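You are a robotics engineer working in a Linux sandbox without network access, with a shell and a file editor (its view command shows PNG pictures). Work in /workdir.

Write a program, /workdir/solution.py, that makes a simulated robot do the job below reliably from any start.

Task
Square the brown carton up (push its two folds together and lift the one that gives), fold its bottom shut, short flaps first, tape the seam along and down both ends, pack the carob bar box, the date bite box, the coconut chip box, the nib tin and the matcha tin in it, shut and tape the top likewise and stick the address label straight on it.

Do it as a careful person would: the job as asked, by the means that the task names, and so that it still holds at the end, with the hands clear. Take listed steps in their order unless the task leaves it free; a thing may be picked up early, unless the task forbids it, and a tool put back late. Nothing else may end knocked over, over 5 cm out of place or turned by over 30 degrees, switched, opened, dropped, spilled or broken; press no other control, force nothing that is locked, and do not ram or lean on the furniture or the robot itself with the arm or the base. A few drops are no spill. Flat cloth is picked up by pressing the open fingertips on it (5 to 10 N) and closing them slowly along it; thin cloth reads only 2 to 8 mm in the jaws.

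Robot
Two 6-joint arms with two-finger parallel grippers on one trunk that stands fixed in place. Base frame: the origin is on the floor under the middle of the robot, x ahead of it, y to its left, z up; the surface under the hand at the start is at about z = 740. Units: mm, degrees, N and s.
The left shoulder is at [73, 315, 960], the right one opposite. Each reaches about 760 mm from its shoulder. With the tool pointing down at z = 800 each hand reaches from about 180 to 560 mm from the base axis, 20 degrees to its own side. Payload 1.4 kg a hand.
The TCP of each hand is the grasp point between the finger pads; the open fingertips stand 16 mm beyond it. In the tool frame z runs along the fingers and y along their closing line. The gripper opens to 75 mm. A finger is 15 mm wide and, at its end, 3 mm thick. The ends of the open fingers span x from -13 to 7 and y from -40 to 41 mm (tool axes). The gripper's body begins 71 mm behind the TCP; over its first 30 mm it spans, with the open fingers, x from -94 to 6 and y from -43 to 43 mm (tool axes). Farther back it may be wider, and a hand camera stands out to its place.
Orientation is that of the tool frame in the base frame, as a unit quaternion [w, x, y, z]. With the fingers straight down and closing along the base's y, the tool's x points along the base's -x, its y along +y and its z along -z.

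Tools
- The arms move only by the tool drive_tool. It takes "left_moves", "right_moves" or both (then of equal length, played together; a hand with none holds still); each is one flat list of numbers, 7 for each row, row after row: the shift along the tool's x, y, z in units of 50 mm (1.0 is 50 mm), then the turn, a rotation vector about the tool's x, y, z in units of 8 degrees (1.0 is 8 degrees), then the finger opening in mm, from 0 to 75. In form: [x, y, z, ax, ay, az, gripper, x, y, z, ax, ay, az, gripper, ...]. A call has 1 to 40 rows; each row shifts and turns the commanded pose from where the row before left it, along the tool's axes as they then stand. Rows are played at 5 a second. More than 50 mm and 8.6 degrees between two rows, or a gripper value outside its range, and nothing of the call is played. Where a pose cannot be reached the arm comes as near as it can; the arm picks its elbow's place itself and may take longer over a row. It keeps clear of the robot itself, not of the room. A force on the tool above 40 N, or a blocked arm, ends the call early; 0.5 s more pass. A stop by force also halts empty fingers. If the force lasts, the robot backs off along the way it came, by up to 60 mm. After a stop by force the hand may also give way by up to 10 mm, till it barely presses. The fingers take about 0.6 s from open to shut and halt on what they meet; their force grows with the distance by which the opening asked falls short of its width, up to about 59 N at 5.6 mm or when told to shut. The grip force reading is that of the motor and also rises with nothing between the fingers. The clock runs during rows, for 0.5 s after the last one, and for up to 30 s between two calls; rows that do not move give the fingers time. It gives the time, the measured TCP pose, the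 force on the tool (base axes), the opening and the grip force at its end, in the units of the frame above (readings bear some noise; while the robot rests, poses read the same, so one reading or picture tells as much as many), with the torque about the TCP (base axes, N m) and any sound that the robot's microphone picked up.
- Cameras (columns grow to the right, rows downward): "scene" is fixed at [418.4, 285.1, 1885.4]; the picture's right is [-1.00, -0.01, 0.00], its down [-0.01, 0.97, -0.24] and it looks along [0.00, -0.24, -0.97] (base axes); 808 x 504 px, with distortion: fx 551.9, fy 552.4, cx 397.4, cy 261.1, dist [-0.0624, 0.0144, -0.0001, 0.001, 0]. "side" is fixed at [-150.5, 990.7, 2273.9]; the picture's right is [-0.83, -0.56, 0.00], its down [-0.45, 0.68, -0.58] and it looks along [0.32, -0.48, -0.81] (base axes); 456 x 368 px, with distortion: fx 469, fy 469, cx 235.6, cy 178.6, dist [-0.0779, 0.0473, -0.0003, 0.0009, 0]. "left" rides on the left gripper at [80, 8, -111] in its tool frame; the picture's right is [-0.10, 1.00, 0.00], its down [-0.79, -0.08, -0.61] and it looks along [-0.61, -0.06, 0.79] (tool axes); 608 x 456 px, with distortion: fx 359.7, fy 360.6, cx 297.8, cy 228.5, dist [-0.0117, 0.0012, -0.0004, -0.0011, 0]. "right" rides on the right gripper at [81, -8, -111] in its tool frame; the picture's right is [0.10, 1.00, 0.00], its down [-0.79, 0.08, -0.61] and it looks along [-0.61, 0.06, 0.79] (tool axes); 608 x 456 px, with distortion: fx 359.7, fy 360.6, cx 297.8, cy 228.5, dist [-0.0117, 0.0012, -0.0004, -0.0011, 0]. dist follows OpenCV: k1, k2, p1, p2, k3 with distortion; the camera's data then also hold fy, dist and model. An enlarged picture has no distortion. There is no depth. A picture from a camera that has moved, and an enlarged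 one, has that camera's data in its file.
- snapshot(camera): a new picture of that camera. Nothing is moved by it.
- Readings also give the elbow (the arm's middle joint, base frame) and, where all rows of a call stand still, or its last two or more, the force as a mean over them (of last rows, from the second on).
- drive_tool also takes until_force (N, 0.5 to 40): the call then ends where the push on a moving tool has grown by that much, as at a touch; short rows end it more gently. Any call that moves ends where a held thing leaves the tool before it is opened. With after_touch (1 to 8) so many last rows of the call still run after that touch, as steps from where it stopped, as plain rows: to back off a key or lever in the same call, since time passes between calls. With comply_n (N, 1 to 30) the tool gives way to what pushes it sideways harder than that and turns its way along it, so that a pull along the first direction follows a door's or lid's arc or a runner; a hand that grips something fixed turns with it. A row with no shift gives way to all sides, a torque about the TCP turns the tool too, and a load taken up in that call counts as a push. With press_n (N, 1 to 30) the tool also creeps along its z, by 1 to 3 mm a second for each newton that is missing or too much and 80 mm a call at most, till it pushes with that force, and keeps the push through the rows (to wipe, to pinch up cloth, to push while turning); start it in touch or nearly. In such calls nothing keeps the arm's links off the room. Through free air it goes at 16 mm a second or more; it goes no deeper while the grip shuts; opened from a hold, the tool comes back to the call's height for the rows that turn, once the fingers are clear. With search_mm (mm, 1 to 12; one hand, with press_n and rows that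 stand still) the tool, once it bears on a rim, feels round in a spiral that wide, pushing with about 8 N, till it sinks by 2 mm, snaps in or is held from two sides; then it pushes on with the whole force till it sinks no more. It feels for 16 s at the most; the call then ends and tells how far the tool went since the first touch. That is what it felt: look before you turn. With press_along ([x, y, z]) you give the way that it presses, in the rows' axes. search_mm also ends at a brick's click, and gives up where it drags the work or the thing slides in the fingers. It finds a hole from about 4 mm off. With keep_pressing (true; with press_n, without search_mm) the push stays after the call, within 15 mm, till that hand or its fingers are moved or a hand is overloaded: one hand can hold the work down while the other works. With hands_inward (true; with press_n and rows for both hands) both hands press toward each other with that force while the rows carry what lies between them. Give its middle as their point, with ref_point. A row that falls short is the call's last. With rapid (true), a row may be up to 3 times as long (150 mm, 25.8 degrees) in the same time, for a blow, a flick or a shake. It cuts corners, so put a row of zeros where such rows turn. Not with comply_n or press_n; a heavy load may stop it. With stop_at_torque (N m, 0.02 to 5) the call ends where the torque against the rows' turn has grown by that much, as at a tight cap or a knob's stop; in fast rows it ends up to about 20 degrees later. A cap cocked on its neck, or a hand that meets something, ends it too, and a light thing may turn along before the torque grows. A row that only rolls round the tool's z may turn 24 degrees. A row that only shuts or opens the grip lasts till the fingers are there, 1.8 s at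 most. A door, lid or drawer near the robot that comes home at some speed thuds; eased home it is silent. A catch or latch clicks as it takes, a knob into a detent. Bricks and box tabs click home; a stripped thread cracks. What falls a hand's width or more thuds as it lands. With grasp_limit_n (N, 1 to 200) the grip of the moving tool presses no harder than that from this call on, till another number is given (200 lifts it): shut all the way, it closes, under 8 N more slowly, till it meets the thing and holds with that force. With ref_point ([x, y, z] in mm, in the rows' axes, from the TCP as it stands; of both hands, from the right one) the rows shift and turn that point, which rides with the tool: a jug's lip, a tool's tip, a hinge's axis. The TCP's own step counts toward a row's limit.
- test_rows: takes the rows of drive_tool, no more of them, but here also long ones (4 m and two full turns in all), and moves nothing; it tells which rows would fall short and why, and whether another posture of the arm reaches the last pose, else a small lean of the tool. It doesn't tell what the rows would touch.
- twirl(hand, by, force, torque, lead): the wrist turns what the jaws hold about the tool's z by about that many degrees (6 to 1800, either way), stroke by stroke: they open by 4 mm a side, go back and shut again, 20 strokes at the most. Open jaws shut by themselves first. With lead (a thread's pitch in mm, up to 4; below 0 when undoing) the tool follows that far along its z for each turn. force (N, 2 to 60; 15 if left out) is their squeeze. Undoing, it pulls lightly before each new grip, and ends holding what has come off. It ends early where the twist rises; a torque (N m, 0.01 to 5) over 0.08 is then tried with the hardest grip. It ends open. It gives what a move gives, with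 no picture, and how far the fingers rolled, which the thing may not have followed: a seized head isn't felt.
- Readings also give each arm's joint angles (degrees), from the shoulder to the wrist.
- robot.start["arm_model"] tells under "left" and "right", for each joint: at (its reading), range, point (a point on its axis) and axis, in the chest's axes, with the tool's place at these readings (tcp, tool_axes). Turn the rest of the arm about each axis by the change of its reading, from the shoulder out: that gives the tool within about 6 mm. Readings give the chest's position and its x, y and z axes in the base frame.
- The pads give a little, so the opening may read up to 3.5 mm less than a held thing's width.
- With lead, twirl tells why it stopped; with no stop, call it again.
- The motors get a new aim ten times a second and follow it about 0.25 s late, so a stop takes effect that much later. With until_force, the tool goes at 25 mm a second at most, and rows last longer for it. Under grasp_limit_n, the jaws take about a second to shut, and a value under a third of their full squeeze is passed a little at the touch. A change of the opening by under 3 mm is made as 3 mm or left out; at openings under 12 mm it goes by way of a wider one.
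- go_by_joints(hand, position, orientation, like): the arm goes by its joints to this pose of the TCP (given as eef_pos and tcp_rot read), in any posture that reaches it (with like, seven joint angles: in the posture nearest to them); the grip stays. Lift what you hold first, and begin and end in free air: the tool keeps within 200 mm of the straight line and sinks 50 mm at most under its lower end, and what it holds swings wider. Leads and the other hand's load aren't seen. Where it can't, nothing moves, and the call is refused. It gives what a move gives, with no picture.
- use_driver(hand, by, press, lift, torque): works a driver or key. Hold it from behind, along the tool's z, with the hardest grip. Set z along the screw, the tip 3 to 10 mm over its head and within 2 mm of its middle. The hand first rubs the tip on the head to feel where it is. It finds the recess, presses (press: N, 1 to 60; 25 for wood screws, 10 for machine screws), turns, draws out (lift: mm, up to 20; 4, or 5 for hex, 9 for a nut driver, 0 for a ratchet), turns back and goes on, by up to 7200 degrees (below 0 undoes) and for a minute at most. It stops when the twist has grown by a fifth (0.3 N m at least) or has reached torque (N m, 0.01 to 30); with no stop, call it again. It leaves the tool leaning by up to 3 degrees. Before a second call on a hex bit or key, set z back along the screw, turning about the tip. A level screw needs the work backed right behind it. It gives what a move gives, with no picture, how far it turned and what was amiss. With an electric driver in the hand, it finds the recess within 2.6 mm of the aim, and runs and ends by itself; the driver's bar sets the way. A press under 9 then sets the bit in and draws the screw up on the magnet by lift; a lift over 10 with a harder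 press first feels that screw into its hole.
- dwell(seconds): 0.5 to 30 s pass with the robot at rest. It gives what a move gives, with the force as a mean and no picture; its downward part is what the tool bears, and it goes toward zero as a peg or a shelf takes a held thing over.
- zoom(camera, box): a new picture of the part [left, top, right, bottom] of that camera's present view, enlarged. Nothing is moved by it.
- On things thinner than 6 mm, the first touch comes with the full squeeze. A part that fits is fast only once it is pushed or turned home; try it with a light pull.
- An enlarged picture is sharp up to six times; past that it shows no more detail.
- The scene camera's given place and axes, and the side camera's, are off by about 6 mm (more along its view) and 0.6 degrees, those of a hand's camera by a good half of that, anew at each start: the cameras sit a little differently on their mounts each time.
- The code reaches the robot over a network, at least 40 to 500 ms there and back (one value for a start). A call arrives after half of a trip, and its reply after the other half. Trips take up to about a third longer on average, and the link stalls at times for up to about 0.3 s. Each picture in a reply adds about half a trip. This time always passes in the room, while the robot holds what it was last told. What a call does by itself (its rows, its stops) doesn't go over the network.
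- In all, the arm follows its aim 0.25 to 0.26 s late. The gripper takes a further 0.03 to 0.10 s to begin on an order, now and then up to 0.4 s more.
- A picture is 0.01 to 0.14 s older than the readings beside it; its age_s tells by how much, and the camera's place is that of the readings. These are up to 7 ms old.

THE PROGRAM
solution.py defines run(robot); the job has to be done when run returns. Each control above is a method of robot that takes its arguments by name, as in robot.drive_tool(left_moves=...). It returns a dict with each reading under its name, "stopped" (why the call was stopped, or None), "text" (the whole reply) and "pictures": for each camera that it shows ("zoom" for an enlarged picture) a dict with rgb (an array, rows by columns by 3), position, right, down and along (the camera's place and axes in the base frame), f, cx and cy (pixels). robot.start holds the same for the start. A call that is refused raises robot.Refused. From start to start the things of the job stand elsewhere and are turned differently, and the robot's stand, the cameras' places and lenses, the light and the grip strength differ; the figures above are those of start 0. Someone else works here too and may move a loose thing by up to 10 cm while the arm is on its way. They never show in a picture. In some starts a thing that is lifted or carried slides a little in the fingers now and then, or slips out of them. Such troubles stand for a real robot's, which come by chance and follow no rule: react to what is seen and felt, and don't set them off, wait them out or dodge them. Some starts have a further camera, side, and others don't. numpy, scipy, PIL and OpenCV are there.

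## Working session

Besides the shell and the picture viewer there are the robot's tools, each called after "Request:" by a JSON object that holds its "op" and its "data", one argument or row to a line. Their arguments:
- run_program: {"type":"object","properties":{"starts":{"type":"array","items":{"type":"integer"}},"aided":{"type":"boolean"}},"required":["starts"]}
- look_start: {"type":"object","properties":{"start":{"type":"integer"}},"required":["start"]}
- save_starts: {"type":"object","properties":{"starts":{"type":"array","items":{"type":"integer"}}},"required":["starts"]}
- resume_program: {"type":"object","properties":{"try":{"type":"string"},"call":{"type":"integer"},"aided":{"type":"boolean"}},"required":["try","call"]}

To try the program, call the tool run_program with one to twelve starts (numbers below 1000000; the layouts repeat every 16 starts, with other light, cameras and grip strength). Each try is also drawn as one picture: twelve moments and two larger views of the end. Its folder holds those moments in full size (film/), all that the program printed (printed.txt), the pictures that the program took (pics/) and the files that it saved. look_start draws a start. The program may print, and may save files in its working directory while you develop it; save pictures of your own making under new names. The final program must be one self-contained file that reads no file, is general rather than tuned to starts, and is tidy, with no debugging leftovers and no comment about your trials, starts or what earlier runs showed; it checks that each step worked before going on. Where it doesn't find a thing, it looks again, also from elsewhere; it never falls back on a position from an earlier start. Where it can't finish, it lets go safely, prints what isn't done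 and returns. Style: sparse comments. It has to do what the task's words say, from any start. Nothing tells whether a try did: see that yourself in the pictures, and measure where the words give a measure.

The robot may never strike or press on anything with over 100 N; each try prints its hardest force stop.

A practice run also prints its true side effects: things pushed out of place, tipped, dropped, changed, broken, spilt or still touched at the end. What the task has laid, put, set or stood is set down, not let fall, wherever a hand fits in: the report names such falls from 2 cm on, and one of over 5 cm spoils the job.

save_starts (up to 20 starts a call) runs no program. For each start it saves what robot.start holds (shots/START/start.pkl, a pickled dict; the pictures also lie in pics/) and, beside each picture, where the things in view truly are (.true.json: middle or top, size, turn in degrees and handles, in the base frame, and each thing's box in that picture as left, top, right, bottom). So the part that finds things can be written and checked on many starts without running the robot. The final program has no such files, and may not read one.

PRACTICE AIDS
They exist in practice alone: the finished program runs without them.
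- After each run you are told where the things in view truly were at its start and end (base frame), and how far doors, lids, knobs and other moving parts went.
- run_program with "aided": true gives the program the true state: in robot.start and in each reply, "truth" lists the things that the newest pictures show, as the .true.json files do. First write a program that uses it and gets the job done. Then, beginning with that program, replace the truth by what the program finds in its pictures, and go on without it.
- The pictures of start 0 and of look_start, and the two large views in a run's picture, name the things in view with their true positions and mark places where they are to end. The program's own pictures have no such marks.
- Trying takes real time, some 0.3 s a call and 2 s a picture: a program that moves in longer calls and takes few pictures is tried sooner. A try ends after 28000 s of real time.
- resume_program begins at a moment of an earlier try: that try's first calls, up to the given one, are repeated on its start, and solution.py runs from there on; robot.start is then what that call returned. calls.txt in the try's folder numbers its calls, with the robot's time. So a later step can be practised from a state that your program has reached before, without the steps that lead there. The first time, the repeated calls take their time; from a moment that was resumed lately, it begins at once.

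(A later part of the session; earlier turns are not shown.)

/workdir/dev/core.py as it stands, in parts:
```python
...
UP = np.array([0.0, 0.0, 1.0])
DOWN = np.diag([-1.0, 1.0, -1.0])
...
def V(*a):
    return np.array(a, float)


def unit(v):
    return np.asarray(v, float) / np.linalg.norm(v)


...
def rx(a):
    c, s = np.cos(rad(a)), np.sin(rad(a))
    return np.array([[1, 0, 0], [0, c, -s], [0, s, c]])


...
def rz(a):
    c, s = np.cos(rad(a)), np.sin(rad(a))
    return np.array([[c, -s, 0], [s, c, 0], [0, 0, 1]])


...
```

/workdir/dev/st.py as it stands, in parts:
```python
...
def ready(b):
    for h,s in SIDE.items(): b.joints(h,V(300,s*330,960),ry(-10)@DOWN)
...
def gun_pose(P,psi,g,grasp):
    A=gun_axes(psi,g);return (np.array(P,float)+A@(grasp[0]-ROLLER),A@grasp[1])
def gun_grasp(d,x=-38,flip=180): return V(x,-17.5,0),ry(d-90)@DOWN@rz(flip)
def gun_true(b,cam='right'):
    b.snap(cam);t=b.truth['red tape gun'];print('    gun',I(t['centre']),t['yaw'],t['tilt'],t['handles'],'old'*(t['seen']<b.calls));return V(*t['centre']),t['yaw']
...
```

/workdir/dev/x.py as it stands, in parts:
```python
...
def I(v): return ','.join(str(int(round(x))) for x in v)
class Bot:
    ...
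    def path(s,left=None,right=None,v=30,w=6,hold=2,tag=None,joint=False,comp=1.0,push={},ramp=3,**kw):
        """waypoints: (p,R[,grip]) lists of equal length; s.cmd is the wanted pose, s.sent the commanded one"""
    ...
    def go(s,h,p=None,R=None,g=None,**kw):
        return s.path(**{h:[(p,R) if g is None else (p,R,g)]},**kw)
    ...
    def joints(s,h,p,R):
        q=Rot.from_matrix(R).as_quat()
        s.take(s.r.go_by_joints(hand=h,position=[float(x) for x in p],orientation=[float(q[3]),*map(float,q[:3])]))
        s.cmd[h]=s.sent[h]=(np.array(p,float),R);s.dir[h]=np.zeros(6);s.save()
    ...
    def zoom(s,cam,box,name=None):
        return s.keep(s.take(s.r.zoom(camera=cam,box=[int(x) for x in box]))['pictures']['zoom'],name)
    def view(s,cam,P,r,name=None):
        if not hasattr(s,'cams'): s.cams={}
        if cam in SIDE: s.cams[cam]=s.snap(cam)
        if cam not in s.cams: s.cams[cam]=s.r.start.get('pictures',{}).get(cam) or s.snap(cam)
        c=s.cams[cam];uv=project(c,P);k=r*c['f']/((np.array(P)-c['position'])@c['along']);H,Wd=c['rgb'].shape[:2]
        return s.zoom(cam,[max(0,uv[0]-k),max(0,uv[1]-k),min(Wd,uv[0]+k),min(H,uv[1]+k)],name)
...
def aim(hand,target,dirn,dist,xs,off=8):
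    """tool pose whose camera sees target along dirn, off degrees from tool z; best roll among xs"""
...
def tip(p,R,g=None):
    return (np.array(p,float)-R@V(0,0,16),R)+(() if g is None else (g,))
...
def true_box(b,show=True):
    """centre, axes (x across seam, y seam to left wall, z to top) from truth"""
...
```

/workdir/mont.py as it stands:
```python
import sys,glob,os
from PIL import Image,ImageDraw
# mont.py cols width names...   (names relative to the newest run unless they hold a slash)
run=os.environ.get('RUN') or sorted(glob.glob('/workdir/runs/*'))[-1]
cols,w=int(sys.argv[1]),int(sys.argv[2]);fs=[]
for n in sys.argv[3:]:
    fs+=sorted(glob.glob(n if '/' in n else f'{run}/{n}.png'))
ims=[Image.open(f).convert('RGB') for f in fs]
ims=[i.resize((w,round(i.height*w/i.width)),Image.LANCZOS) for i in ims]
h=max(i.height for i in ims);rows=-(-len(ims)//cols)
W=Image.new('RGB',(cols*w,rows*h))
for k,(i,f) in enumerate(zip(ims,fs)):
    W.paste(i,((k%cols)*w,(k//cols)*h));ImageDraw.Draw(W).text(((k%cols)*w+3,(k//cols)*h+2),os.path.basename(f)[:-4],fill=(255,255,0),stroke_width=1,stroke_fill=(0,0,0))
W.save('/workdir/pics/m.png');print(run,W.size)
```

Request:
{"op": "run_program", "data": {
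  "starts": [9],
  "aided": true
}}

```text
start 9: the program crashed; ended at 39 s after 26 calls; force stops 0; side effects: tape gun is still touched; picture: runs/032_start9/film.png
truly, at the start (base frame, mm): brown carton middle [396.0, -24.0, 742.0], turned -99.0 degrees; carob bar box middle [319.0, 270.0, 764.0], turned -92.0 degrees; brown carton inside top [352.0, -18.0, 818.0], turned -99.0 degrees; date bite box middle [399.0, 267.0, 766.0], turned -92.0 degrees; coconut chip box middle [474.0, 265.0, 766.0], turned -92.0 degrees; nib tin middle [547.0, 308.0, 767.0], turned -92.0 degrees; matcha tin middle [544.0, 218.0, 767.0], turned -92.0 degrees; address label middle [749.0, -386.0, 815.0], turned -64.0 degrees; brown carton front bottom flap middle [308.0, -11.0, 742.0], turned to 0.0 degrees (shut 90.0, open 0.0); brown carton left bottom flap middle [317.0, 23.0, 748.0], turned to 0.0 degrees (shut 90.0, open 0.0); brown carton back bottom flap middle [285.0, -159.0, 751.0], turned to 0.0 degrees (shut 90.0, open 0.0); brown carton left wall middle [401.0, 10.0, 748.0], turned to 2.0 degrees (shut 90.0, open 0.0); brown carton back wall middle [373.0, -172.0, 751.0], turned to 178.0 degrees (shut 90.0, open 0.0); brown carton front top flap middle [484.0, -38.0, 742.0], turned to 0.0 degrees (shut 90.0, open 0.0); brown carton left top flap middle [485.0, -3.0, 748.0], turned to 0.0 degrees (shut 90.0, open 0.0); brown carton back top flap middle [461.0, -186.0, 751.0], turned to 0.0 degrees (shut 90.0, open 0.0)
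truly, at the end (base frame, mm): brown carton middle [396.0, -24.0, 742.0], turned -99.0 degrees; carob bar box middle [319.0, 270.0, 764.0], turned -92.0 degrees; brown carton inside top [352.0, -18.0, 818.0], turned -99.0 degrees; date bite box middle [399.0, 267.0, 766.0], turned -92.0 degrees; coconut chip box middle [474.0, 265.0, 766.0], turned -92.0 degrees; nib tin middle [547.0, 308.0, 767.0], turned -92.0 degrees; matcha tin middle [544.0, 218.0, 767.0], turned -92.0 degrees; address label middle [749.0, -386.0, 815.0], turned -64.0 degrees; red tape gun middle [411.0, -234.0, 982.0], turned 98.0 degrees; brown carton left wall middle [401.0, 10.0, 748.0], turned to 2.0 degrees (shut 90.0, open 0.0); brown carton left bottom flap middle [317.0, 23.0, 748.0], turned to 0.0 degrees (shut 90.0, open 0.0); brown carton front bottom flap middle [308.0, -11.0, 742.0], turned to 0.0 degrees (shut 90.0, open 0.0); brown carton back top flap middle [461.0, -186.0, 751.0], turned to 0.0 degrees (shut 90.0, open 0.0); brown carton back wall middle [373.0, -172.0, 751.0], turned to 178.0 degrees (shut 90.0, open 0.0); brown carton left top flap middle [485.0, -3.0, 748.0], turned to 0.0 degrees (shut 90.0, open 0.0); brown carton front top flap middle [484.0, -38.0, 742.0], turned to 0.0 degrees (shut 90.0, open 0.0)
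truly, parts that move: brown carton front bottom flap turns from 90 (shut) to 0 (open) degrees: 0 at the start, 0 to 0 on the way, 0 at the end; brown carton left bottom flap turns from 90 (shut) to 0 (open) degrees: 0 at the start, 0 to 0 on the way, 0 at the end; brown carton back bottom flap turns from 90 (shut) to 0 (open) degrees: 0 at the start, 0 to 0 on the way, 0 at the end; brown carton left wall turns from 90 (shut) to 0 (open) degrees: 2 at the start, 2 to 2 on the way, 2 at the end; brown carton back wall turns from 90 (shut) to 0 (open) degrees: 178 at the start, 178 to 178 on the way, 178 at the end; brown carton front top flap turns from 90 (shut) to 0 (open) degrees: 0 at the start, 0 to 0 on the way, 0 at the end; brown carton left top flap turns from 90 (shut) to 0 (open) degrees: 0 at the start, 0 to 0 on the way, 0 at the end; brown carton back top flap turns from 90 (shut) to 0 (open) degrees: 0 at the start, 0 to 0 on the way, 0 at the end
[grip] #6 | r 408,-489,776 e-2,-2,-1 r0 F0,0,3 w22
[lift] #7 | r 401,-487,791 e-9,1,-8 r2 F0,0,-8 w22
    gun 443,-447,789 23.0 3 [[364.0, -500.0, 792.0]] 
[set] #9 | r 460,-524,776 e-3,-4,-1 r1 F0,-1,4 w22
    gun 471,-466,777 62.0 0 [[443.0, -557.0, 777.0]] 
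[grip] #16 | r 468,-509,776 e0,-1,-1 r1 F-2,2,3 w22
[lift] #17 | r 468,-513,801 e-1,-5,-6 r2 F0,1,-8 w22
    gun 469,-471,798 62.0 2 [[441.0, -561.0, 801.0]] 
[stopped] #19 | r 468,-517,813 e0,0,0 r3 F0,0,-1 w22 STOP stopped in row 3 (right hand): the arm was blocked; the commanded pose is now the measured one ## the right forearm leant on something, up to 10 N
[up] #20 | r 414,-228,1026 e-6,-6,-12 r4 F5,0,-1 w22
    gun 411,-234,982 98.0 87 [[416.0, -250.0, 1076.0]] 
Traceback (most recent call last):
  File "solution.py", line 10, in run
    b.view('left',P+V(0,0,30),110,'a');b.view('right',P,60,'b');b.snap('right','c');b.view('scene',P+V(0,0,80),200,'d')
                                       ~~~~~~^^^^^^^^^^^^^^^^^^
  File "/workdir/dev/x.py", line 139, in view
    return s.zoom(cam,[max(0,uv[0]-k),max(0,uv[1]-k),min(Wd,uv[0]+k),min(H,uv[1]+k)],name)
           ~~~~~~^^^^^^^^^^^^^^^^^^^^^^^^^^^^^^^^^^^^^^^^^^^^^^^^^^^^^^^^^^^^^^^^^^^^^^^^^
  File "/workdir/dev/x.py", line 133, in zoom
    return s.keep(s.take(s.r.zoom(camera=cam,box=[int(x) for x in box]))['pictures']['zoom'],name)
                         ~~~~~~~~^^^^^^^^^^^^^^^^^^^^^^^^^^^^^^^^^^^^^^
Refused: -235 is not a number from 0 to 456
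```

```bash
cd /workdir && python mont.py 3 480 a runs/032_start9/film/0[7-9]*.png runs/032_start9/film/1*.png
```

```text
/workdir/runs/032_start9 (1440, 716)
```

View /workdir/pics/m.png

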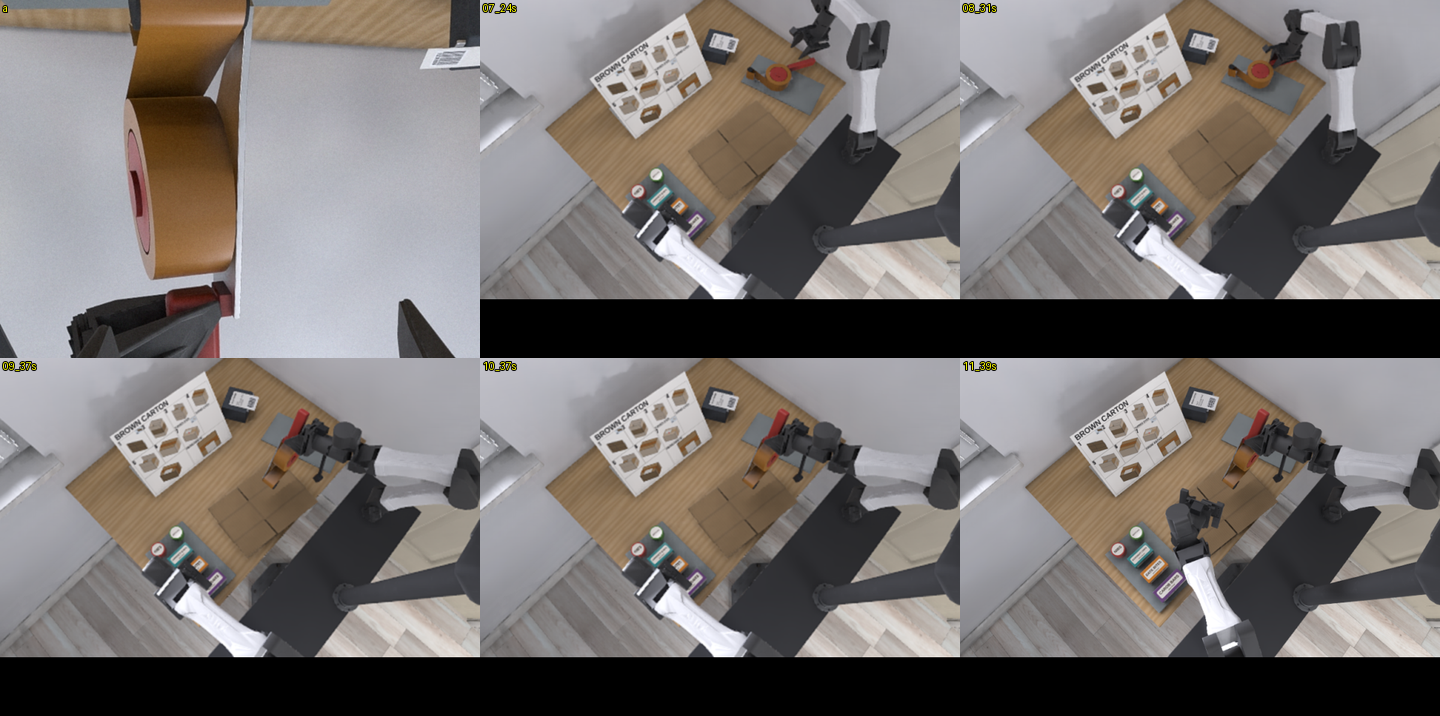

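```bash
cd /workdir && python - <<'E'
s=open('dev/x.py').read()
s=s.replace("return s.zoom(cam,[max(0,uv[0]-k),max(0,uv[1]-k),min(Wd,uv[0]+k),min(H,uv[1]+k)],name)","uv=np.clip(uv,20,[Wd-20,H-20]);k=max(k,15)\n        return s.zoom(cam,[max(0,uv[0]-k),max(0,uv[1]-k),min(Wd,uv[0]+k),min(H,uv[1]+k)],name)")
open('dev/x.py','w').write(s)
E
cat > solution.py <<'E'
import sys;sys.path.insert(0,'/workdir/dev')
from st import *
def run(robot):
    b=Bot(robot);G=gun_grasp(80,-38);psi=100;t=rz(psi)@V(1,0,0);known=None
    def tell(name,P):
        b.view('left',P,75,name)
        for k,v in b.truth.items():
            if 'tape' in k and 'gun' not in k: print('   ',v)
    R=rx(-35)@DOWN@rz(-90)
    b.path(left=[tip(V(400,45,850),R,0)],joint=True,hold=0);b.path(left=[tip(V(400,45,750),R,0)],v=15);b.go('left',push={'left':V(0,0,-10)},tag='hold')
    P=V(430,-235,763)
    b.path(right=[gun_pose(P+UP*40,psi,15,G)],tag='a');b.view('scene',P,90,'a0');b.view('side',P,90,'a1')
    for dz in(20,10,0,-10):
        b.path(right=[gun_pose(P+UP*dz,psi,15,G)],v=5,tag=f'dz{dz}')
    for s in(30,70,120):
        b.path(right=[gun_pose(P-UP*10+t*s,psi,15,G)],v=8,tag=f's{s}')
    b.view('scene',P+t*60,130,'b0');b.view('side',P+t*60,130,'b1')
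    for dz in(15,50):
        b.path(right=[gun_pose(P+UP*dz+t*(120+dz),psi,15,G)],v=8,tag=f'u{dz}')
    b.view('scene',P+t*60,130,'c0');b.view('side',P+t*60,130,'c1');print([k for k in b.truth if 'tape' in k])
E
```

```text
(no output)
```

Request:
{"op": "resume_program", "data": {
  "try": "032_start9",
  "call": 20,
  "aided": true
}}

```text
start 9: the program ran to its end; ended at 65 s after 21 calls; force stops 0; side effects: parcel left is still touched; tape gun is still touched; picture: runs/033_start9/film.png
truly, at the start (base frame, mm): brown carton middle [396.0, -24.0, 742.0], turned -99.0 degrees; carob bar box middle [319.0, 270.0, 764.0], turned -92.0 degrees; brown carton inside top [352.0, -18.0, 818.0], turned -99.0 degrees; date bite box middle [399.0, 267.0, 766.0], turned -92.0 degrees; coconut chip box middle [474.0, 265.0, 766.0], turned -92.0 degrees; nib tin middle [547.0, 308.0, 767.0], turned -92.0 degrees; matcha tin middle [544.0, 218.0, 767.0], turned -92.0 degrees; address label middle [749.0, -386.0, 815.0], turned -64.0 degrees; brown carton front bottom flap middle [308.0, -11.0, 742.0], turned to 0.0 degrees (shut 90.0, open 0.0); brown carton left bottom flap middle [317.0, 23.0, 748.0], turned to 0.0 degrees (shut 90.0, open 0.0); brown carton back bottom flap middle [285.0, -159.0, 751.0], turned to 0.0 degrees (shut 90.0, open 0.0); brown carton left wall middle [401.0, 10.0, 748.0], turned to 2.0 degrees (shut 90.0, open 0.0); brown carton back wall middle [373.0, -172.0, 751.0], turned to 178.0 degrees (shut 90.0, open 0.0); brown carton front top flap middle [484.0, -38.0, 742.0], turned to 0.0 degrees (shut 90.0, open 0.0); brown carton left top flap middle [485.0, -3.0, 748.0], turned to 0.0 degrees (shut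 90.0, open 0.0); brown carton back top flap middle [461.0, -186.0, 751.0], turned to 0.0 degrees (shut 90.0, open 0.0)
truly, at the end (base frame, mm): brown carton middle [398.0, -32.0, 742.0], turned -99.0 degrees; carob bar box middle [319.0, 270.0, 764.0], turned -92.0 degrees; brown carton inside top [354.0, -25.0, 818.0], turned -99.0 degrees; date bite box middle [399.0, 267.0, 766.0], turned -92.0 degrees; coconut chip box middle [474.0, 265.0, 766.0], turned -92.0 degrees; nib tin middle [547.0, 308.0, 767.0], turned -92.0 degrees; matcha tin middle [544.0, 218.0, 767.0], turned -92.0 degrees; address label middle [749.0, -386.0, 815.0], turned -64.0 degrees; brown carton left wall middle [403.0, 3.0, 748.0], turned to 2.0 degrees (shut 90.0, open 0.0); red tape gun middle [407.0, -160.0, 925.0], turned 108.0 degrees; brown carton left bottom flap middle [320.0, 17.0, 748.0], turned to 0.0 degrees (shut 90.0, open 0.0); brown carton left top flap middle [487.0, -11.0, 748.0], turned to 0.0 degrees (shut 90.0, open 0.0); brown carton front bottom flap middle [310.0, -17.0, 742.0], turned to 0.0 degrees (shut 90.0, open 0.0); brown carton front top flap middle [485.0, -46.0, 742.0], turned to 0.0 degrees (shut 90.0, open 0.0); brown carton back wall middle [373.0, -180.0, 751.0], turned to 178.0 degrees (shut 90.0, open 0.0); snack board middle [429.0, 266.0, 744.0], turned -92.0 degrees
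truly, parts that move: brown carton front bottom flap turns from 90 (shut) to 0 (open) degrees: 0 at the start, 0 to 0 on the way, 0 at the end; brown carton left bottom flap turns from 90 (shut) to 0 (open) degrees: 0 at the start, 0 to 0 on the way, 0 at the end; brown carton back bottom flap turns from 90 (shut) to 0 (open) degrees: 0 at the start, 0 to 0 on the way, 0 at the end; brown carton left wall turns from 90 (shut) to 0 (open) degrees: 2 at the start, 2 to 2 on the way, 2 at the end; brown carton back wall turns from 90 (shut) to 0 (open) degrees: 178 at the start, 178 to 178 on the way, 178 at the end; brown carton front top flap turns from 90 (shut) to 0 (open) degrees: 0 at the start, 0 to 0 on the way, 0 at the end; brown carton left top flap turns from 90 (shut) to 0 (open) degrees: 0 at the start, 0 to 0 on the way, 0 at the end; brown carton back top flap turns from 90 (shut) to 0 (open) degrees: 0 at the start, 0 to 0.4 on the way, 0.4 at the end
resumed at 20 err 1.1
[hold] #23 | l 391,53,768 e-9,-1,4 r2 F-2,4,18 w0
[a] #24 | r 440,-314,959 e-3,-2,-9 r4 F-2,1,-2 w22
[dz20] #29 | r 438,-312,938 e-6,0,-10 r4 F0,0,1 w22
[dz10] #30 | r 438,-312,927 e-6,0,-11 r4 F0,0,1 w22
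[dz0] #31 | r 441,-312,926 e-3,0,-2 r2 F0,0,3 w22
[dz-10] #32 | r 444,-312,925 e1,0,7 r3 F0,-1,4 w22
[s30] #33 | r 440,-280,926 e2,2,8 r3 F4,-2,-3 w22
[s70] #34 | r 434,-240,927 e2,3,9 r3 F5,-1,-6 w22
[s120] #35 | r 424,-192,928 e2,2,10 r3 F-3,-2,-3 w22
[u15] #38 | r 414,-182,933 e-6,-2,-9 r3 F0,-2,-10 w22
[u50] #39 | r 408,-149,968 e-6,-5,-10 r3 F0,-1,-9 w22
['red tape gun', 'tape gun board']
```

```bash
cd /workdir && python mont.py 3 480 a0 b0 c0 a1 b1 c1
```

```text
/workdir/runs/033_start9 (1440, 786)
```

View /workdir/pics/m.png

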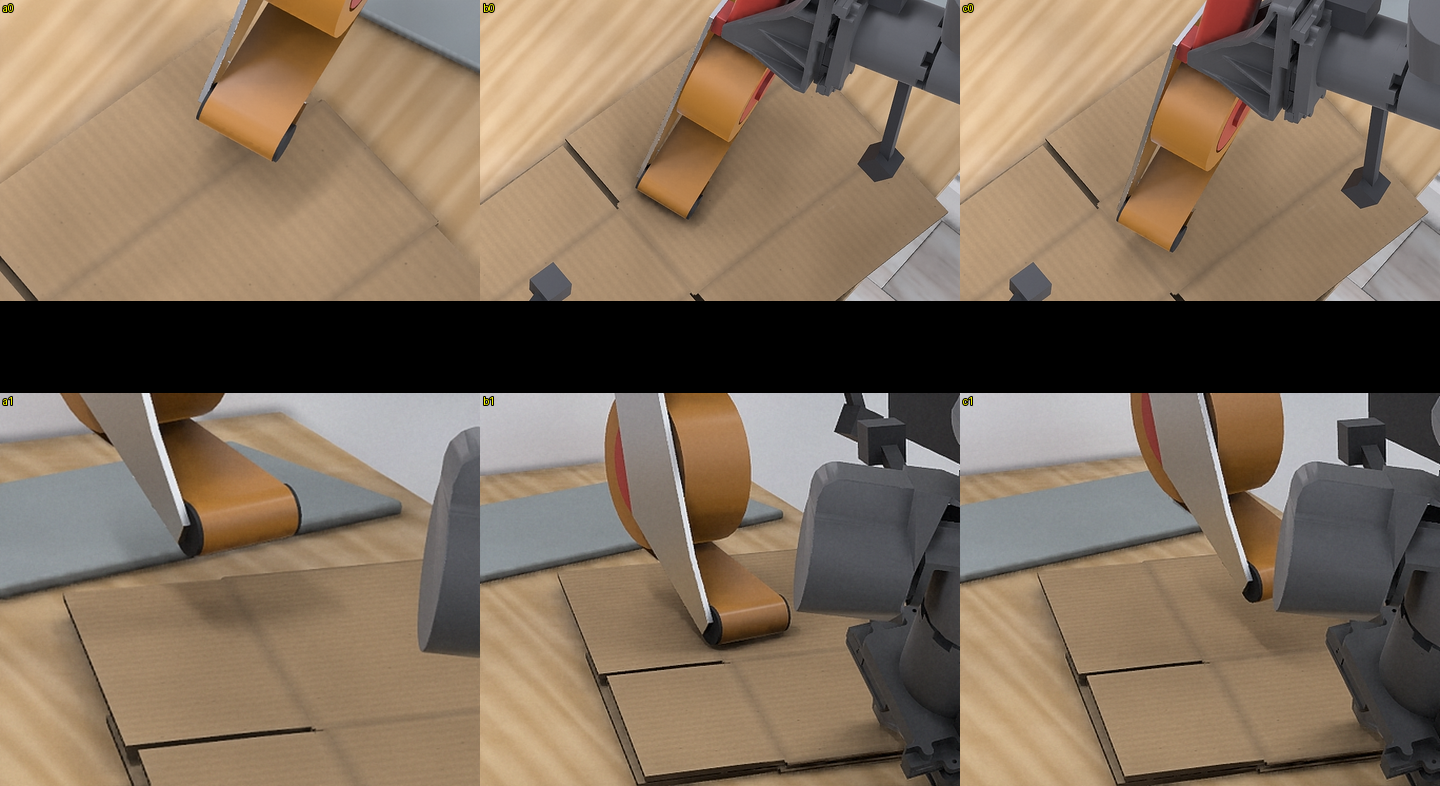

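```bash
cd /workdir && cat > solution.py <<'E'
import sys;sys.path.insert(0,'/workdir/dev')
from st import *
def run(robot):
    b=Bot(robot);G=gun_grasp(76,-38);psi=100;t=rz(psi)@V(1,0,0)
    P=V(430,-235,765)
    def load(h,F,P):
        F=V(*F);return np.r_[F,np.cross((P-b.cmd[h][0])/1000,F)]
    b.path(right=[gun_pose(P,psi,15,G)],v=5,tag='dn')
    for F,s in((6,40),(12,80),(18,120)):
        b.go('right',push={'right':load('right',(0,0,4-F),P+t*(s-40))},hold=5,tag=f'F{F}')
        b.path(right=[gun_pose(P+t*s,psi,15,G)],v=8,tag=f's{s}');b.view('side',P+t*(s-30),100,f'a{s}')
    gun_true(b)
    b.go('right',push={'right':V(0,0,4)},hold=4)
    b.path(right=[gun_pose(P+UP*50+t*150,psi,15,G)],v=8,tag=f'u')
    b.view('scene',P+t*60,130,'c0');b.view('side',P+t*60,130,'c1');print([k for k in b.truth if 'tape' in k])
E
```

```text
(no output)
```

Request:
{"op": "resume_program", "data": {
  "try": "033_start9",
  "call": 29,
  "aided": true
}}

```text
start 9: the program ran to its end; ended at 68 s after 17 calls; force stops 0; side effects: parcel left is still touched; tape gun is still touched; picture: runs/034_start9/film.png
truly, at the start (base frame, mm): brown carton middle [396.0, -24.0, 742.0], turned -99.0 degrees; carob bar box middle [319.0, 270.0, 764.0], turned -92.0 degrees; brown carton inside top [352.0, -18.0, 818.0], turned -99.0 degrees; date bite box middle [399.0, 267.0, 766.0], turned -92.0 degrees; coconut chip box middle [474.0, 265.0, 766.0], turned -92.0 degrees; nib tin middle [547.0, 308.0, 767.0], turned -92.0 degrees; matcha tin middle [544.0, 218.0, 767.0], turned -92.0 degrees; address label middle [749.0, -386.0, 815.0], turned -64.0 degrees; brown carton front bottom flap middle [308.0, -11.0, 742.0], turned to 0.0 degrees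 (shut 90.0, open 0.0); brown carton left bottom flap middle [317.0, 23.0, 748.0], turned to 0.0 degrees (shut 90.0, open 0.0); brown carton back bottom flap middle [285.0, -159.0, 751.0], turned to 0.0 degrees (shut 90.0, open 0.0); brown carton left wall middle [401.0, 10.0, 748.0], turned to 2.0 degrees (shut 90.0, open 0.0); brown carton back wall middle [373.0, -172.0, 751.0], turned to 178.0 degrees (shut 90.0, open 0.0); brown carton front top flap middle [484.0, -38.0, 742.0], turned to 0.0 degrees (shut 90.0, open 0.0); brown carton left top flap middle [485.0, -3.0, 748.0], turned to 0.0 degrees (shut 90.0, open 0.0); brown carton back top flap middle [461.0, -186.0, 751.0], turned to 0.0 degrees (shut 90.0, open 0.0)
truly, at the end (base frame, mm): brown carton middle [398.0, -32.0, 742.0], turned -99.0 degrees; carob bar box middle [319.0, 270.0, 764.0], turned -92.0 degrees; brown carton inside top [354.0, -25.0, 818.0], turned -99.0 degrees; date bite box middle [399.0, 267.0, 766.0], turned -92.0 degrees; coconut chip box middle [474.0, 265.0, 766.0], turned -92.0 degrees; nib tin middle [547.0, 308.0, 767.0], turned -92.0 degrees; matcha tin middle [544.0, 218.0, 767.0], turned -92.0 degrees; address label middle [749.0, -386.0, 815.0], turned -64.0 degrees; brown carton left wall middle [403.0, 3.0, 748.0], turned to 2.0 degrees (shut 90.0, open 0.0); red tape gun middle [406.0, -180.0, 926.0], turned 123.0 degrees; brown carton left bottom flap middle [320.0, 17.0, 748.0], turned to 0.0 degrees (shut 90.0, open 0.0); brown carton left top flap middle [487.0, -11.0, 748.0], turned to 0.0 degrees (shut 90.0, open 0.0); brown carton front bottom flap middle [310.0, -17.0, 742.0], turned to 0.0 degrees (shut 90.0, open 0.0); brown carton front top flap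 middle [485.0, -46.0, 742.0], turned to 0.0 degrees (shut 90.0, open 0.0); brown carton back wall middle [373.0, -180.0, 751.0], turned to 178.0 degrees (shut 90.0, open 0.0); snack board middle [429.0, 266.0, 744.0], turned -92.0 degrees
truly, parts that move: brown carton front bottom flap turns from 90 (shut) to 0 (open) degrees: 0 at the start, 0 to 0 on the way, 0 at the end; brown carton left bottom flap turns from 90 (shut) to 0 (open) degrees: 0 at the start, 0 to 0 on the way, 0 at the end; brown carton back bottom flap turns from 90 (shut) to 0 (open) degrees: 0 at the start, 0 to 0 on the way, 0 at the end; brown carton left wall turns from 90 (shut) to 0 (open) degrees: 2 at the start, 2 to 2 on the way, 2 at the end; brown carton back wall turns from 90 (shut) to 0 (open) degrees: 178 at the start, 178 to 178 on the way, 178 at the end; brown carton front top flap turns from 90 (shut) to 0 (open) degrees: 0 at the start, 0 to 0 on the way, 0 at the end; brown carton left top flap turns from 90 (shut) to 0 (open) degrees: 0 at the start, 0 to 0 on the way, 0 at the end; brown carton back top flap turns from 90 (shut) to 0 (open) degrees: 0 at the start, 0 to 0.3 on the way, 0.3 at the end
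resumed at 29 err 0.9
[dn] #30 | r 439,-312,925 e-5,0,-5 r3 F-6,2,-3 w22
[F6] #31 | r 439,-311,924 e-4,1,-6 r3 F-4,1,4 w22
[s40] #32 | r 433,-272,925 e-4,1,-5 r3 F4,-2,-1 w22
[F12] #35 | r 431,-272,924 e-6,1,-6 r2 F2,-3,5 w22
[s80] #36 | r 426,-235,927 e-3,-2,-3 r1 F4,-2,3 w22
[F18] #38 | r 425,-235,926 e-5,-2,-4 r1 F3,-1,6 w22
[s120] #39 | r 420,-200,928 e-2,-6,-1 r2 F-3,-3,9 w22
    gun 422,-211,891 103.0 90 [[423.0, -215.0, 986.0]] 
[u] #43 | r 410,-169,969 e-7,-5,-11 r3 F1,-1,-9 w22
['red tape gun']
```

```bash
cd /workdir && python mont.py 3 420 a40 a80 a120 c0 c1
```

```text
/workdir/runs/034_start9 (1260, 688)
```

View /workdir/pics/m.png

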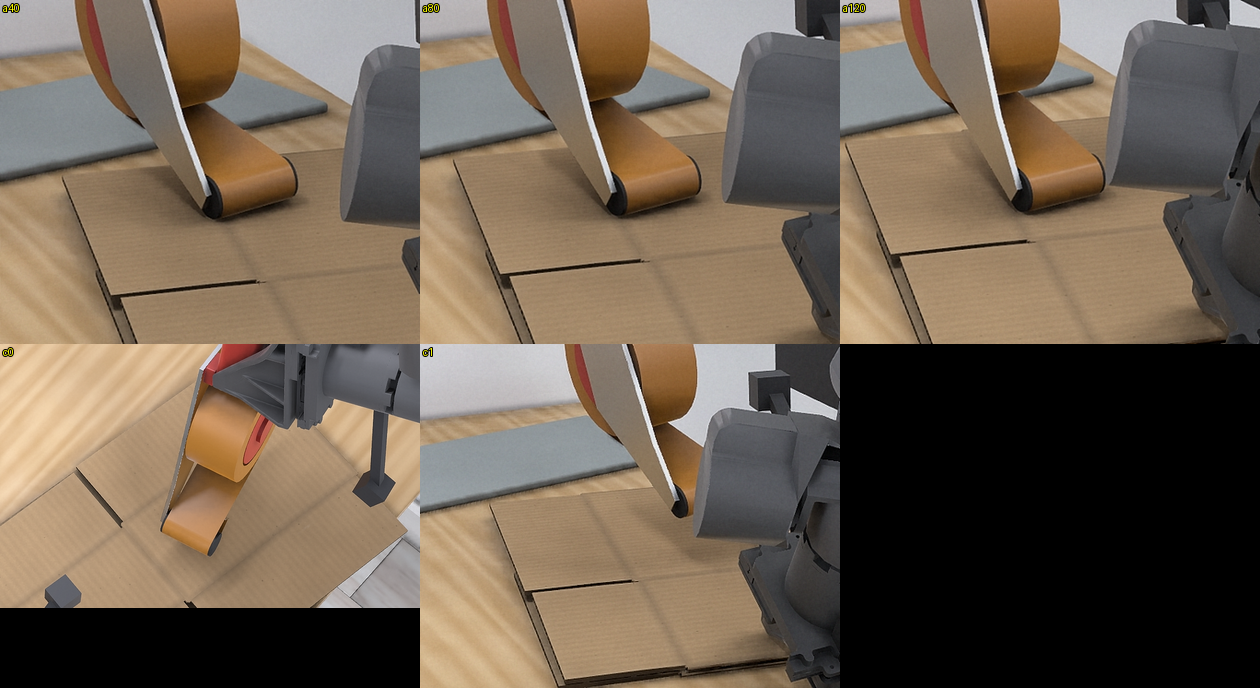

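```bash
cd /workdir && cat > solution.py <<'E'
import sys;sys.path.insert(0,'/workdir/dev')
from st import *
def run(robot):
    b=Bot(robot);ready(b);o,y=V(451,-451,777),23
    P=o+rz(y)@V(120,-35,0)
    for i,d in enumerate((V(0.05,0,-1),V(.5,-.5,-.7),V(.1,-.7,-.6))):
        m,p,R=aim('right',P,d,230,[(0,1,0),(0,-1,0),(-1,0,0),(1,0,0),(0,0,-1),(0,0,1),(-1,1,0),(-1,-1,0)],off=20);print(m,p)
        if m>0: b.joints('right',p,R);b.view('right',P,60,f'a{i}')
E
```

```text
(no output)
```

Request:
{"op": "resume_program", "data": {
  "try": "032_start9",
  "call": 2
}}

```text
start 9: the program ran to its end; ended at 10 s after 11 calls; force stops 0; side effects: none; picture: runs/035_start9/film.png
truly, at the start (base frame, mm): brown carton middle [396.0, -24.0, 742.0], turned -99.0 degrees; carob bar box middle [319.0, 270.0, 764.0], turned -92.0 degrees; brown carton inside top [352.0, -18.0, 818.0], turned -99.0 degrees; date bite box middle [399.0, 267.0, 766.0], turned -92.0 degrees; coconut chip box middle [474.0, 265.0, 766.0], turned -92.0 degrees; nib tin middle [547.0, 308.0, 767.0], turned -92.0 degrees; matcha tin middle [544.0, 218.0, 767.0], turned -92.0 degrees; address label middle [749.0, -386.0, 815.0], turned -64.0 degrees; brown carton front bottom flap middle [308.0, -11.0, 742.0], turned to 0.0 degrees (shut 90.0, open 0.0); brown carton left bottom flap middle [317.0, 23.0, 748.0], turned to 0.0 degrees (shut 90.0, open 0.0); brown carton back bottom flap middle [285.0, -159.0, 751.0], turned to 0.0 degrees (shut 90.0, open 0.0); brown carton left wall middle [401.0, 10.0, 748.0], turned to 2.0 degrees (shut 90.0, open 0.0); brown carton back wall middle [373.0, -172.0, 751.0], turned to 178.0 degrees (shut 90.0, open 0.0); brown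 carton front top flap middle [484.0, -38.0, 742.0], turned to 0.0 degrees (shut 90.0, open 0.0); brown carton left top flap middle [485.0, -3.0, 748.0], turned to 0.0 degrees (shut 90.0, open 0.0); brown carton back top flap middle [461.0, -186.0, 751.0], turned to 0.0 degrees (shut 90.0, open 0.0)
truly, at the end (base frame, mm): brown carton middle [396.0, -24.0, 742.0], turned -99.0 degrees; carob bar box middle [319.0, 270.0, 764.0], turned -92.0 degrees; brown carton inside top [352.0, -18.0, 818.0], turned -99.0 degrees; date bite box middle [399.0, 267.0, 766.0], turned -92.0 degrees; coconut chip box middle [474.0, 265.0, 766.0], turned -92.0 degrees; nib tin middle [547.0, 308.0, 767.0], turned -92.0 degrees; matcha tin middle [544.0, 218.0, 767.0], turned -92.0 degrees; address label middle [749.0, -386.0, 815.0], turned -64.0 degrees; red tape gun middle [451.0, -451.0, 777.0], turned 23.0 degrees; tape gun board middle [451.0, -444.0, 744.0], turned -77.0 degrees; label feeder middle [773.0, -375.0, 777.0], turned -64.0 degrees; brown carton back top flap middle [461.0, -186.0, 751.0], turned to 0.0 degrees (shut 90.0, open 0.0); snack board middle [429.0, 266.0, 744.0], turned -92.0 degrees; brown carton back wall middle [373.0, -172.0, 751.0], turned to 178.0 degrees (shut 90.0, open 0.0); brown carton back bottom flap middle [285.0, -159.0, 751.0], turned to 0.0 degrees (shut 90.0, open 0.0); brown carton front top flap middle [484.0, -38.0, 742.0], turned to 0.0 degrees (shut 90.0, open 0.0)
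truly, parts that move: brown carton front bottom flap turns from 90 (shut) to 0 (open) degrees: 0 at the start, 0 to 0 on the way, 0 at the end; brown carton left bottom flap turns from 90 (shut) to 0 (open) degrees: 0 at the start, 0 to 0 on the way, 0 at the end; brown carton back bottom flap turns from 90 (shut) to 0 (open) degrees: 0 at the start, 0 to 0 on the way, 0 at the end; brown carton left wall turns from 90 (shut) to 0 (open) degrees: 2 at the start, 2 to 2 on the way, 2 at the end; brown carton back wall turns from 90 (shut) to 0 (open) degrees: 178 at the start, 178 to 178 on the way, 178 at the end; brown carton front top flap turns from 90 (shut) to 0 (open) degrees: 0 at the start, 0 to 0 on the way, 0 at the end; brown carton left top flap turns from 90 (shut) to 0 (open) degrees: 0 at the start, 0 to 0 on the way, 0 at the end; brown carton back top flap turns from 90 (shut) to 0 (open) degrees: 0 at the start, 0 to 0 on the way, 0 at the end
resumed at 2 err 0.6
10.142890078427664 [ 570.2 -399.1  875.2]
44.59502330773833 [ 514.9 -419.1  861.4]
32.90042915401048 [ 559.9 -386.5  868.3]
```

```bash
cd /workdir && python mont.py 3 560 'a?'
```

```text
/workdir/runs/035_start9 (1680, 418)
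```

View /workdir/pics/m.png

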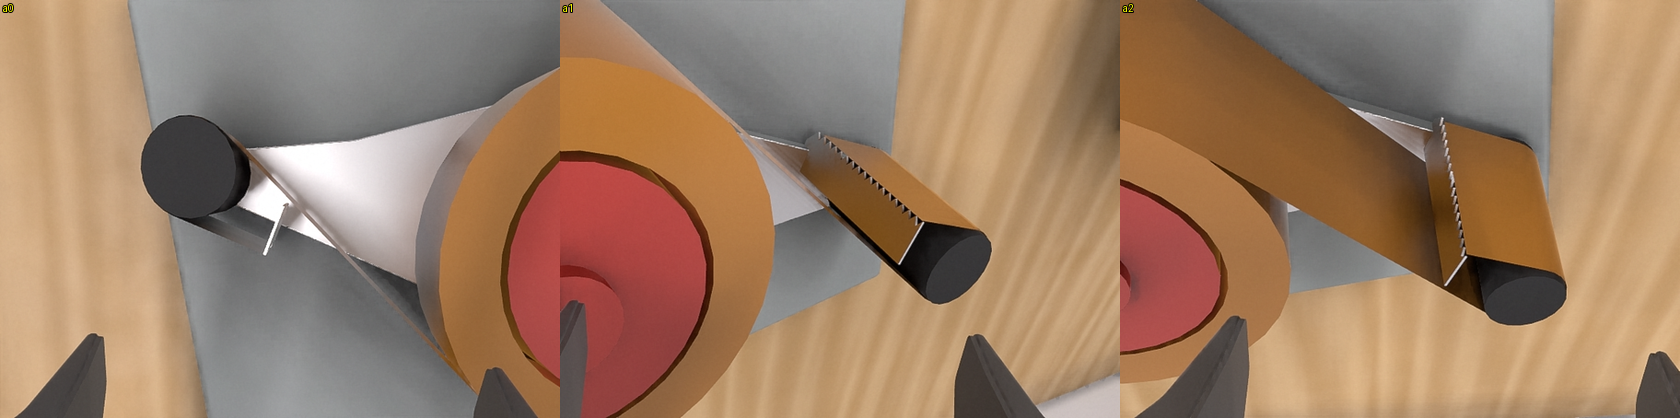

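```bash
cd /workdir && cat > solution.py <<'E'
import sys;sys.path.insert(0,'/workdir/dev')
from st import *
def run(robot):
    b=Bot(robot);G=gun_grasp(76,-38);psi=100;t=rz(psi)@V(1,0,0)
    P=V(430,-235,765)
    def load(h,F,P):
        F=V(*F);return np.r_[F,np.cross((P-b.cmd[h][0])/1000,F)]
    for g in(-40,35,45,55):
        b.path(right=[gun_pose(P+UP*25,psi,g,G)],v=20,push={'right':load('right',(0,0,5),b.cmd['right'][0])},hold=0)
        b.path(right=[gun_pose(P,psi,g,G)],v=8,hold=0)
        b.go('right',push={'right':load('right',(0,0,-7),P)},hold=7,tag=f'g{g}')
        b.path(right=[gun_pose(P+t*20,psi,g,G),gun_pose(P+t*70,psi,min(g,20),G)],v=8,tag=f'm');b.view('scene',P+t*30,100,f'a{g}')
        b.path(right=[gun_pose(P+t*70+UP*25,psi,min(g,20),G)],v=20,push={'right':V(0,0,5)},hold=0)
E
```

```text
(no output)
```

Request:
{"op": "resume_program", "data": {
  "try": "033_start9",
  "call": 29
}}

```text
start 9: the program ran to its end; ended at 98 s after 25 calls; force stops 0; side effects: parcel left is still touched; tape gun is still touched; picture: runs/036_start9/film.png
truly, at the start (base frame, mm): brown carton middle [396.0, -24.0, 742.0], turned -99.0 degrees; carob bar box middle [319.0, 270.0, 764.0], turned -92.0 degrees; brown carton inside top [352.0, -18.0, 818.0], turned -99.0 degrees; date bite box middle [399.0, 267.0, 766.0], turned -92.0 degrees; coconut chip box middle [474.0, 265.0, 766.0], turned -92.0 degrees; nib tin middle [547.0, 308.0, 767.0], turned -92.0 degrees; matcha tin middle [544.0, 218.0, 767.0], turned -92.0 degrees; address label middle [749.0, -386.0, 815.0], turned -64.0 degrees; brown carton front bottom flap middle [308.0, -11.0, 742.0], turned to 0.0 degrees (shut 90.0, open 0.0); brown carton left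 bottom flap middle [317.0, 23.0, 748.0], turned to 0.0 degrees (shut 90.0, open 0.0); brown carton back bottom flap middle [285.0, -159.0, 751.0], turned to 0.0 degrees (shut 90.0, open 0.0); brown carton left wall middle [401.0, 10.0, 748.0], turned to 2.0 degrees (shut 90.0, open 0.0); brown carton back wall middle [373.0, -172.0, 751.0], turned to 178.0 degrees (shut 90.0, open 0.0); brown carton front top flap middle [484.0, -38.0, 742.0], turned to 0.0 degrees (shut 90.0, open 0.0); brown carton left top flap middle [485.0, -3.0, 748.0], turned to 0.0 degrees (shut 90.0, open 0.0); brown carton back top flap middle [461.0, -186.0, 751.0], turned to 0.0 degrees (shut 90.0, open 0.0)
truly, at the end (base frame, mm): brown carton middle [398.0, -33.0, 742.0], turned -99.0 degrees; carob bar box middle [319.0, 270.0, 764.0], turned -92.0 degrees; brown carton inside top [354.0, -25.0, 818.0], turned -99.0 degrees; date bite box middle [399.0, 267.0, 766.0], turned -92.0 degrees; coconut chip box middle [474.0, 265.0, 766.0], turned -92.0 degrees; nib tin middle [547.0, 308.0, 767.0], turned -92.0 degrees; matcha tin middle [544.0, 218.0, 767.0], turned -92.0 degrees; address label middle [749.0, -386.0, 815.0], turned -64.0 degrees; brown carton left wall middle [404.0, 2.0, 748.0], turned to 2.0 degrees (shut 90.0, open 0.0); red tape gun middle [425.0, -265.0, 906.0], turned 127.0 degrees; brown carton left bottom flap middle [320.0, 16.0, 748.0], turned to 0.0 degrees (shut 90.0, open 0.0); brown carton left top flap middle [487.0, -12.0, 748.0], turned to 0.0 degrees (shut 90.0, open 0.0); brown carton front bottom flap middle [310.0, -18.0, 742.0], turned to 0.0 degrees (shut 90.0, open 0.0); brown carton front top flap middle [485.0, -47.0, 742.0], turned to 0.0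 degrees (shut 90.0, open 0.0); brown carton back top flap middle [461.0, -195.0, 751.0], turned to 0.5 degrees (shut 90.0, open 0.0); brown carton back wall middle [373.0, -180.0, 751.0], turned to 178.0 degrees (shut 90.0, open 0.0)
truly, parts that move: brown carton front bottom flap turns from 90 (shut) to 0 (open) degrees: 0 at the start, 0 to 0 on the way, 0 at the end; brown carton left bottom flap turns from 90 (shut) to 0 (open) degrees: 0 at the start, 0 to 0 on the way, 0 at the end; brown carton back bottom flap turns from 90 (shut) to 0 (open) degrees: 0 at the start, 0 to 0 on the way, 0 at the end; brown carton left wall turns from 90 (shut) to 0 (open) degrees: 2 at the start, 2 to 2 on the way, 2 at the end; brown carton back wall turns from 90 (shut) to 0 (open) degrees: 178 at the start, 178 to 178 on the way, 178 at the end; brown carton front top flap turns from 90 (shut) to 0 (open) degrees: 0 at the start, 0 to 0 on the way, 0 at the end; brown carton left top flap turns from 90 (shut) to 0 (open) degrees: 0 at the start, 0 to 0 on the way, 0 at the end; brown carton back top flap turns from 90 (shut) to 0 (open) degrees: 0 at the start, 0 to 0.5 on the way, 0.5 at the end
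resumed at 29 err 0.9
[g-40] #32 | r 410,-145,921 e-5,1,-3 r2 F0,0,8 w22
[m] #33 | r 399,-79,919 e-3,-2,-5 r1 F-2,-5,4 w22
[g35] #39 | r 448,-361,883 e-5,2,-10 r3 F0,-1,8 w22
[m] #40 | r 430,-259,920 e-4,-2,-3 r1 F3,-2,1 w22
[g45] #45 | r 454,-380,868 e-2,3,-1 r2 F-4,1,11 w22
[m] #46 | r 431,-259,921 e-3,-2,-1 r1 F3,-2,1 w22
[g55] #51 | r 459,-396,860 e0,3,19 r5 F-6,1,18 w22
[m] #52 | r 431,-258,920 e-3,-1,-2 r1 F4,-1,1 w22
```

```bash
cd /workdir && python mont.py 2 480 a-40 a35 a45 a55
```

```text
/workdir/runs/036_start9 (960, 602)
```

View /workdir/pics/m.png

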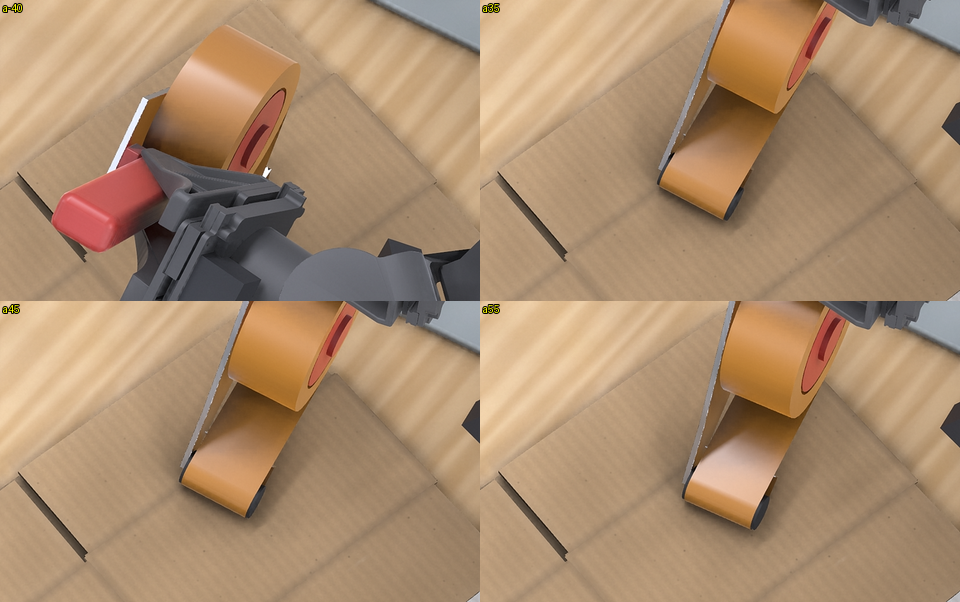

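```bash
cd /workdir && python - <<'E'
import sys;sys.path.insert(0,'dev')
from st import *
for h in SIDE:
  for roll in(90,-90):
    o=f'{h} {roll}: '
    for P,pit,yaw in((V(305,-50,870),45,0),(V(360,-50,950),45,0),(V(420,-40,1020),35,10),(V(450,-20,1010),25,25),(V(470,-10,950),22,25)):
        R=rz(yaw)@ry(-pit)@DOWN@rz(roll);q,m=ik(h,*tip(P,R));o+=f' {m:.0f} {I(q)} |'
    print(o)
E
```

```text
left 90:  45 74,33,97,34,133,-23 | 43 67,30,83,45,130,-32 | -7 57,57,15,92,122,-28 | -37 49,59,15,99,114,-17 | -25 46,64,15,93,111,-20 |
left -90:  -34 69,17,122,22,131,152 | -24 61,12,108,34,128,142 | -29 52,24,70,67,120,147 | -41 46,39,46,87,114,159 | -38 42,38,60,73,110,156 |
right 90:  -23 61,-3,145,11,128,141 | -12 50,-7,129,25,123,130 | 5 37,4,98,46,105,113 | 22 31,21,74,60,93,96 | 22 31,29,75,54,92,96 |
right -90:  47 68,14,125,20,131,-29 | 50 60,10,111,32,128,-39 | 36 49,16,83,52,111,-57 | 25 44,27,66,63,98,-73 | 31 42,34,68,57,96,-74 |
```

```bash
cd /workdir && cat >> dev/st.py <<'E'
def stand(b,c,yaw,c2,yaw2,look=False):
    C,C2=rz(yaw),rz(yaw2);edge=c+C@V(-125.5,0,76)
    A=lambda C,p:C@ry(-p)@DOWN@rz(-90)
    R=A(C,45);u=R[:,2];w=C@unit(V(1,0,1));t=edge+40*u+20*w
    b.path(right=[tip(t-90*u+UP*40,R,75)],joint=True,hold=0)
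    b.path(right=[tip(t-60*u,R),tip(t,R)],v=15,tag='in')
    b.path(right=[tip(t+72*w,R)],v=12,hold=0);b.go('right',g=0,hold=3,tag='grip')
    if look:true_box(b);b.view('scene',c,260,'s0')
    H=lambda x,z,C,p:tip(V(*c2[:2],740+z)+C2@V(x,0,0)-35*A(C,p)[:,2],A(C,p))
    b.path(right=[H(-65,245,C2,20)],v=14,w=4,tag='hang')
    if look:true_box(b);b.view('scene',c,260,'s1')
    b.path(right=[H(-75+228*np.sin(rad(a)),228*np.cos(rad(a)),C2,20) for a in(10,20,30,41)],v=12,tag='down');true_box(b)
    if look:b.view('scene',c,260,'s2')
    b.go('right',g=75,hold=3);p,R=b.cmd['right'];b.go('right',p-R[:,2]*75+UP*10,tag='off')
    return true_box(b)
E
cat > solution.py <<'E'
import sys;sys.path.insert(0,'/workdir/dev')
from st import *
def run(robot):
    b=Bot(robot)
    stand(b,V(406,-51,819),0,V(410,-30,0),15,True);b.view('scene',V(410,-30,850),260,'s3')
E
```

```text
(no output)
```

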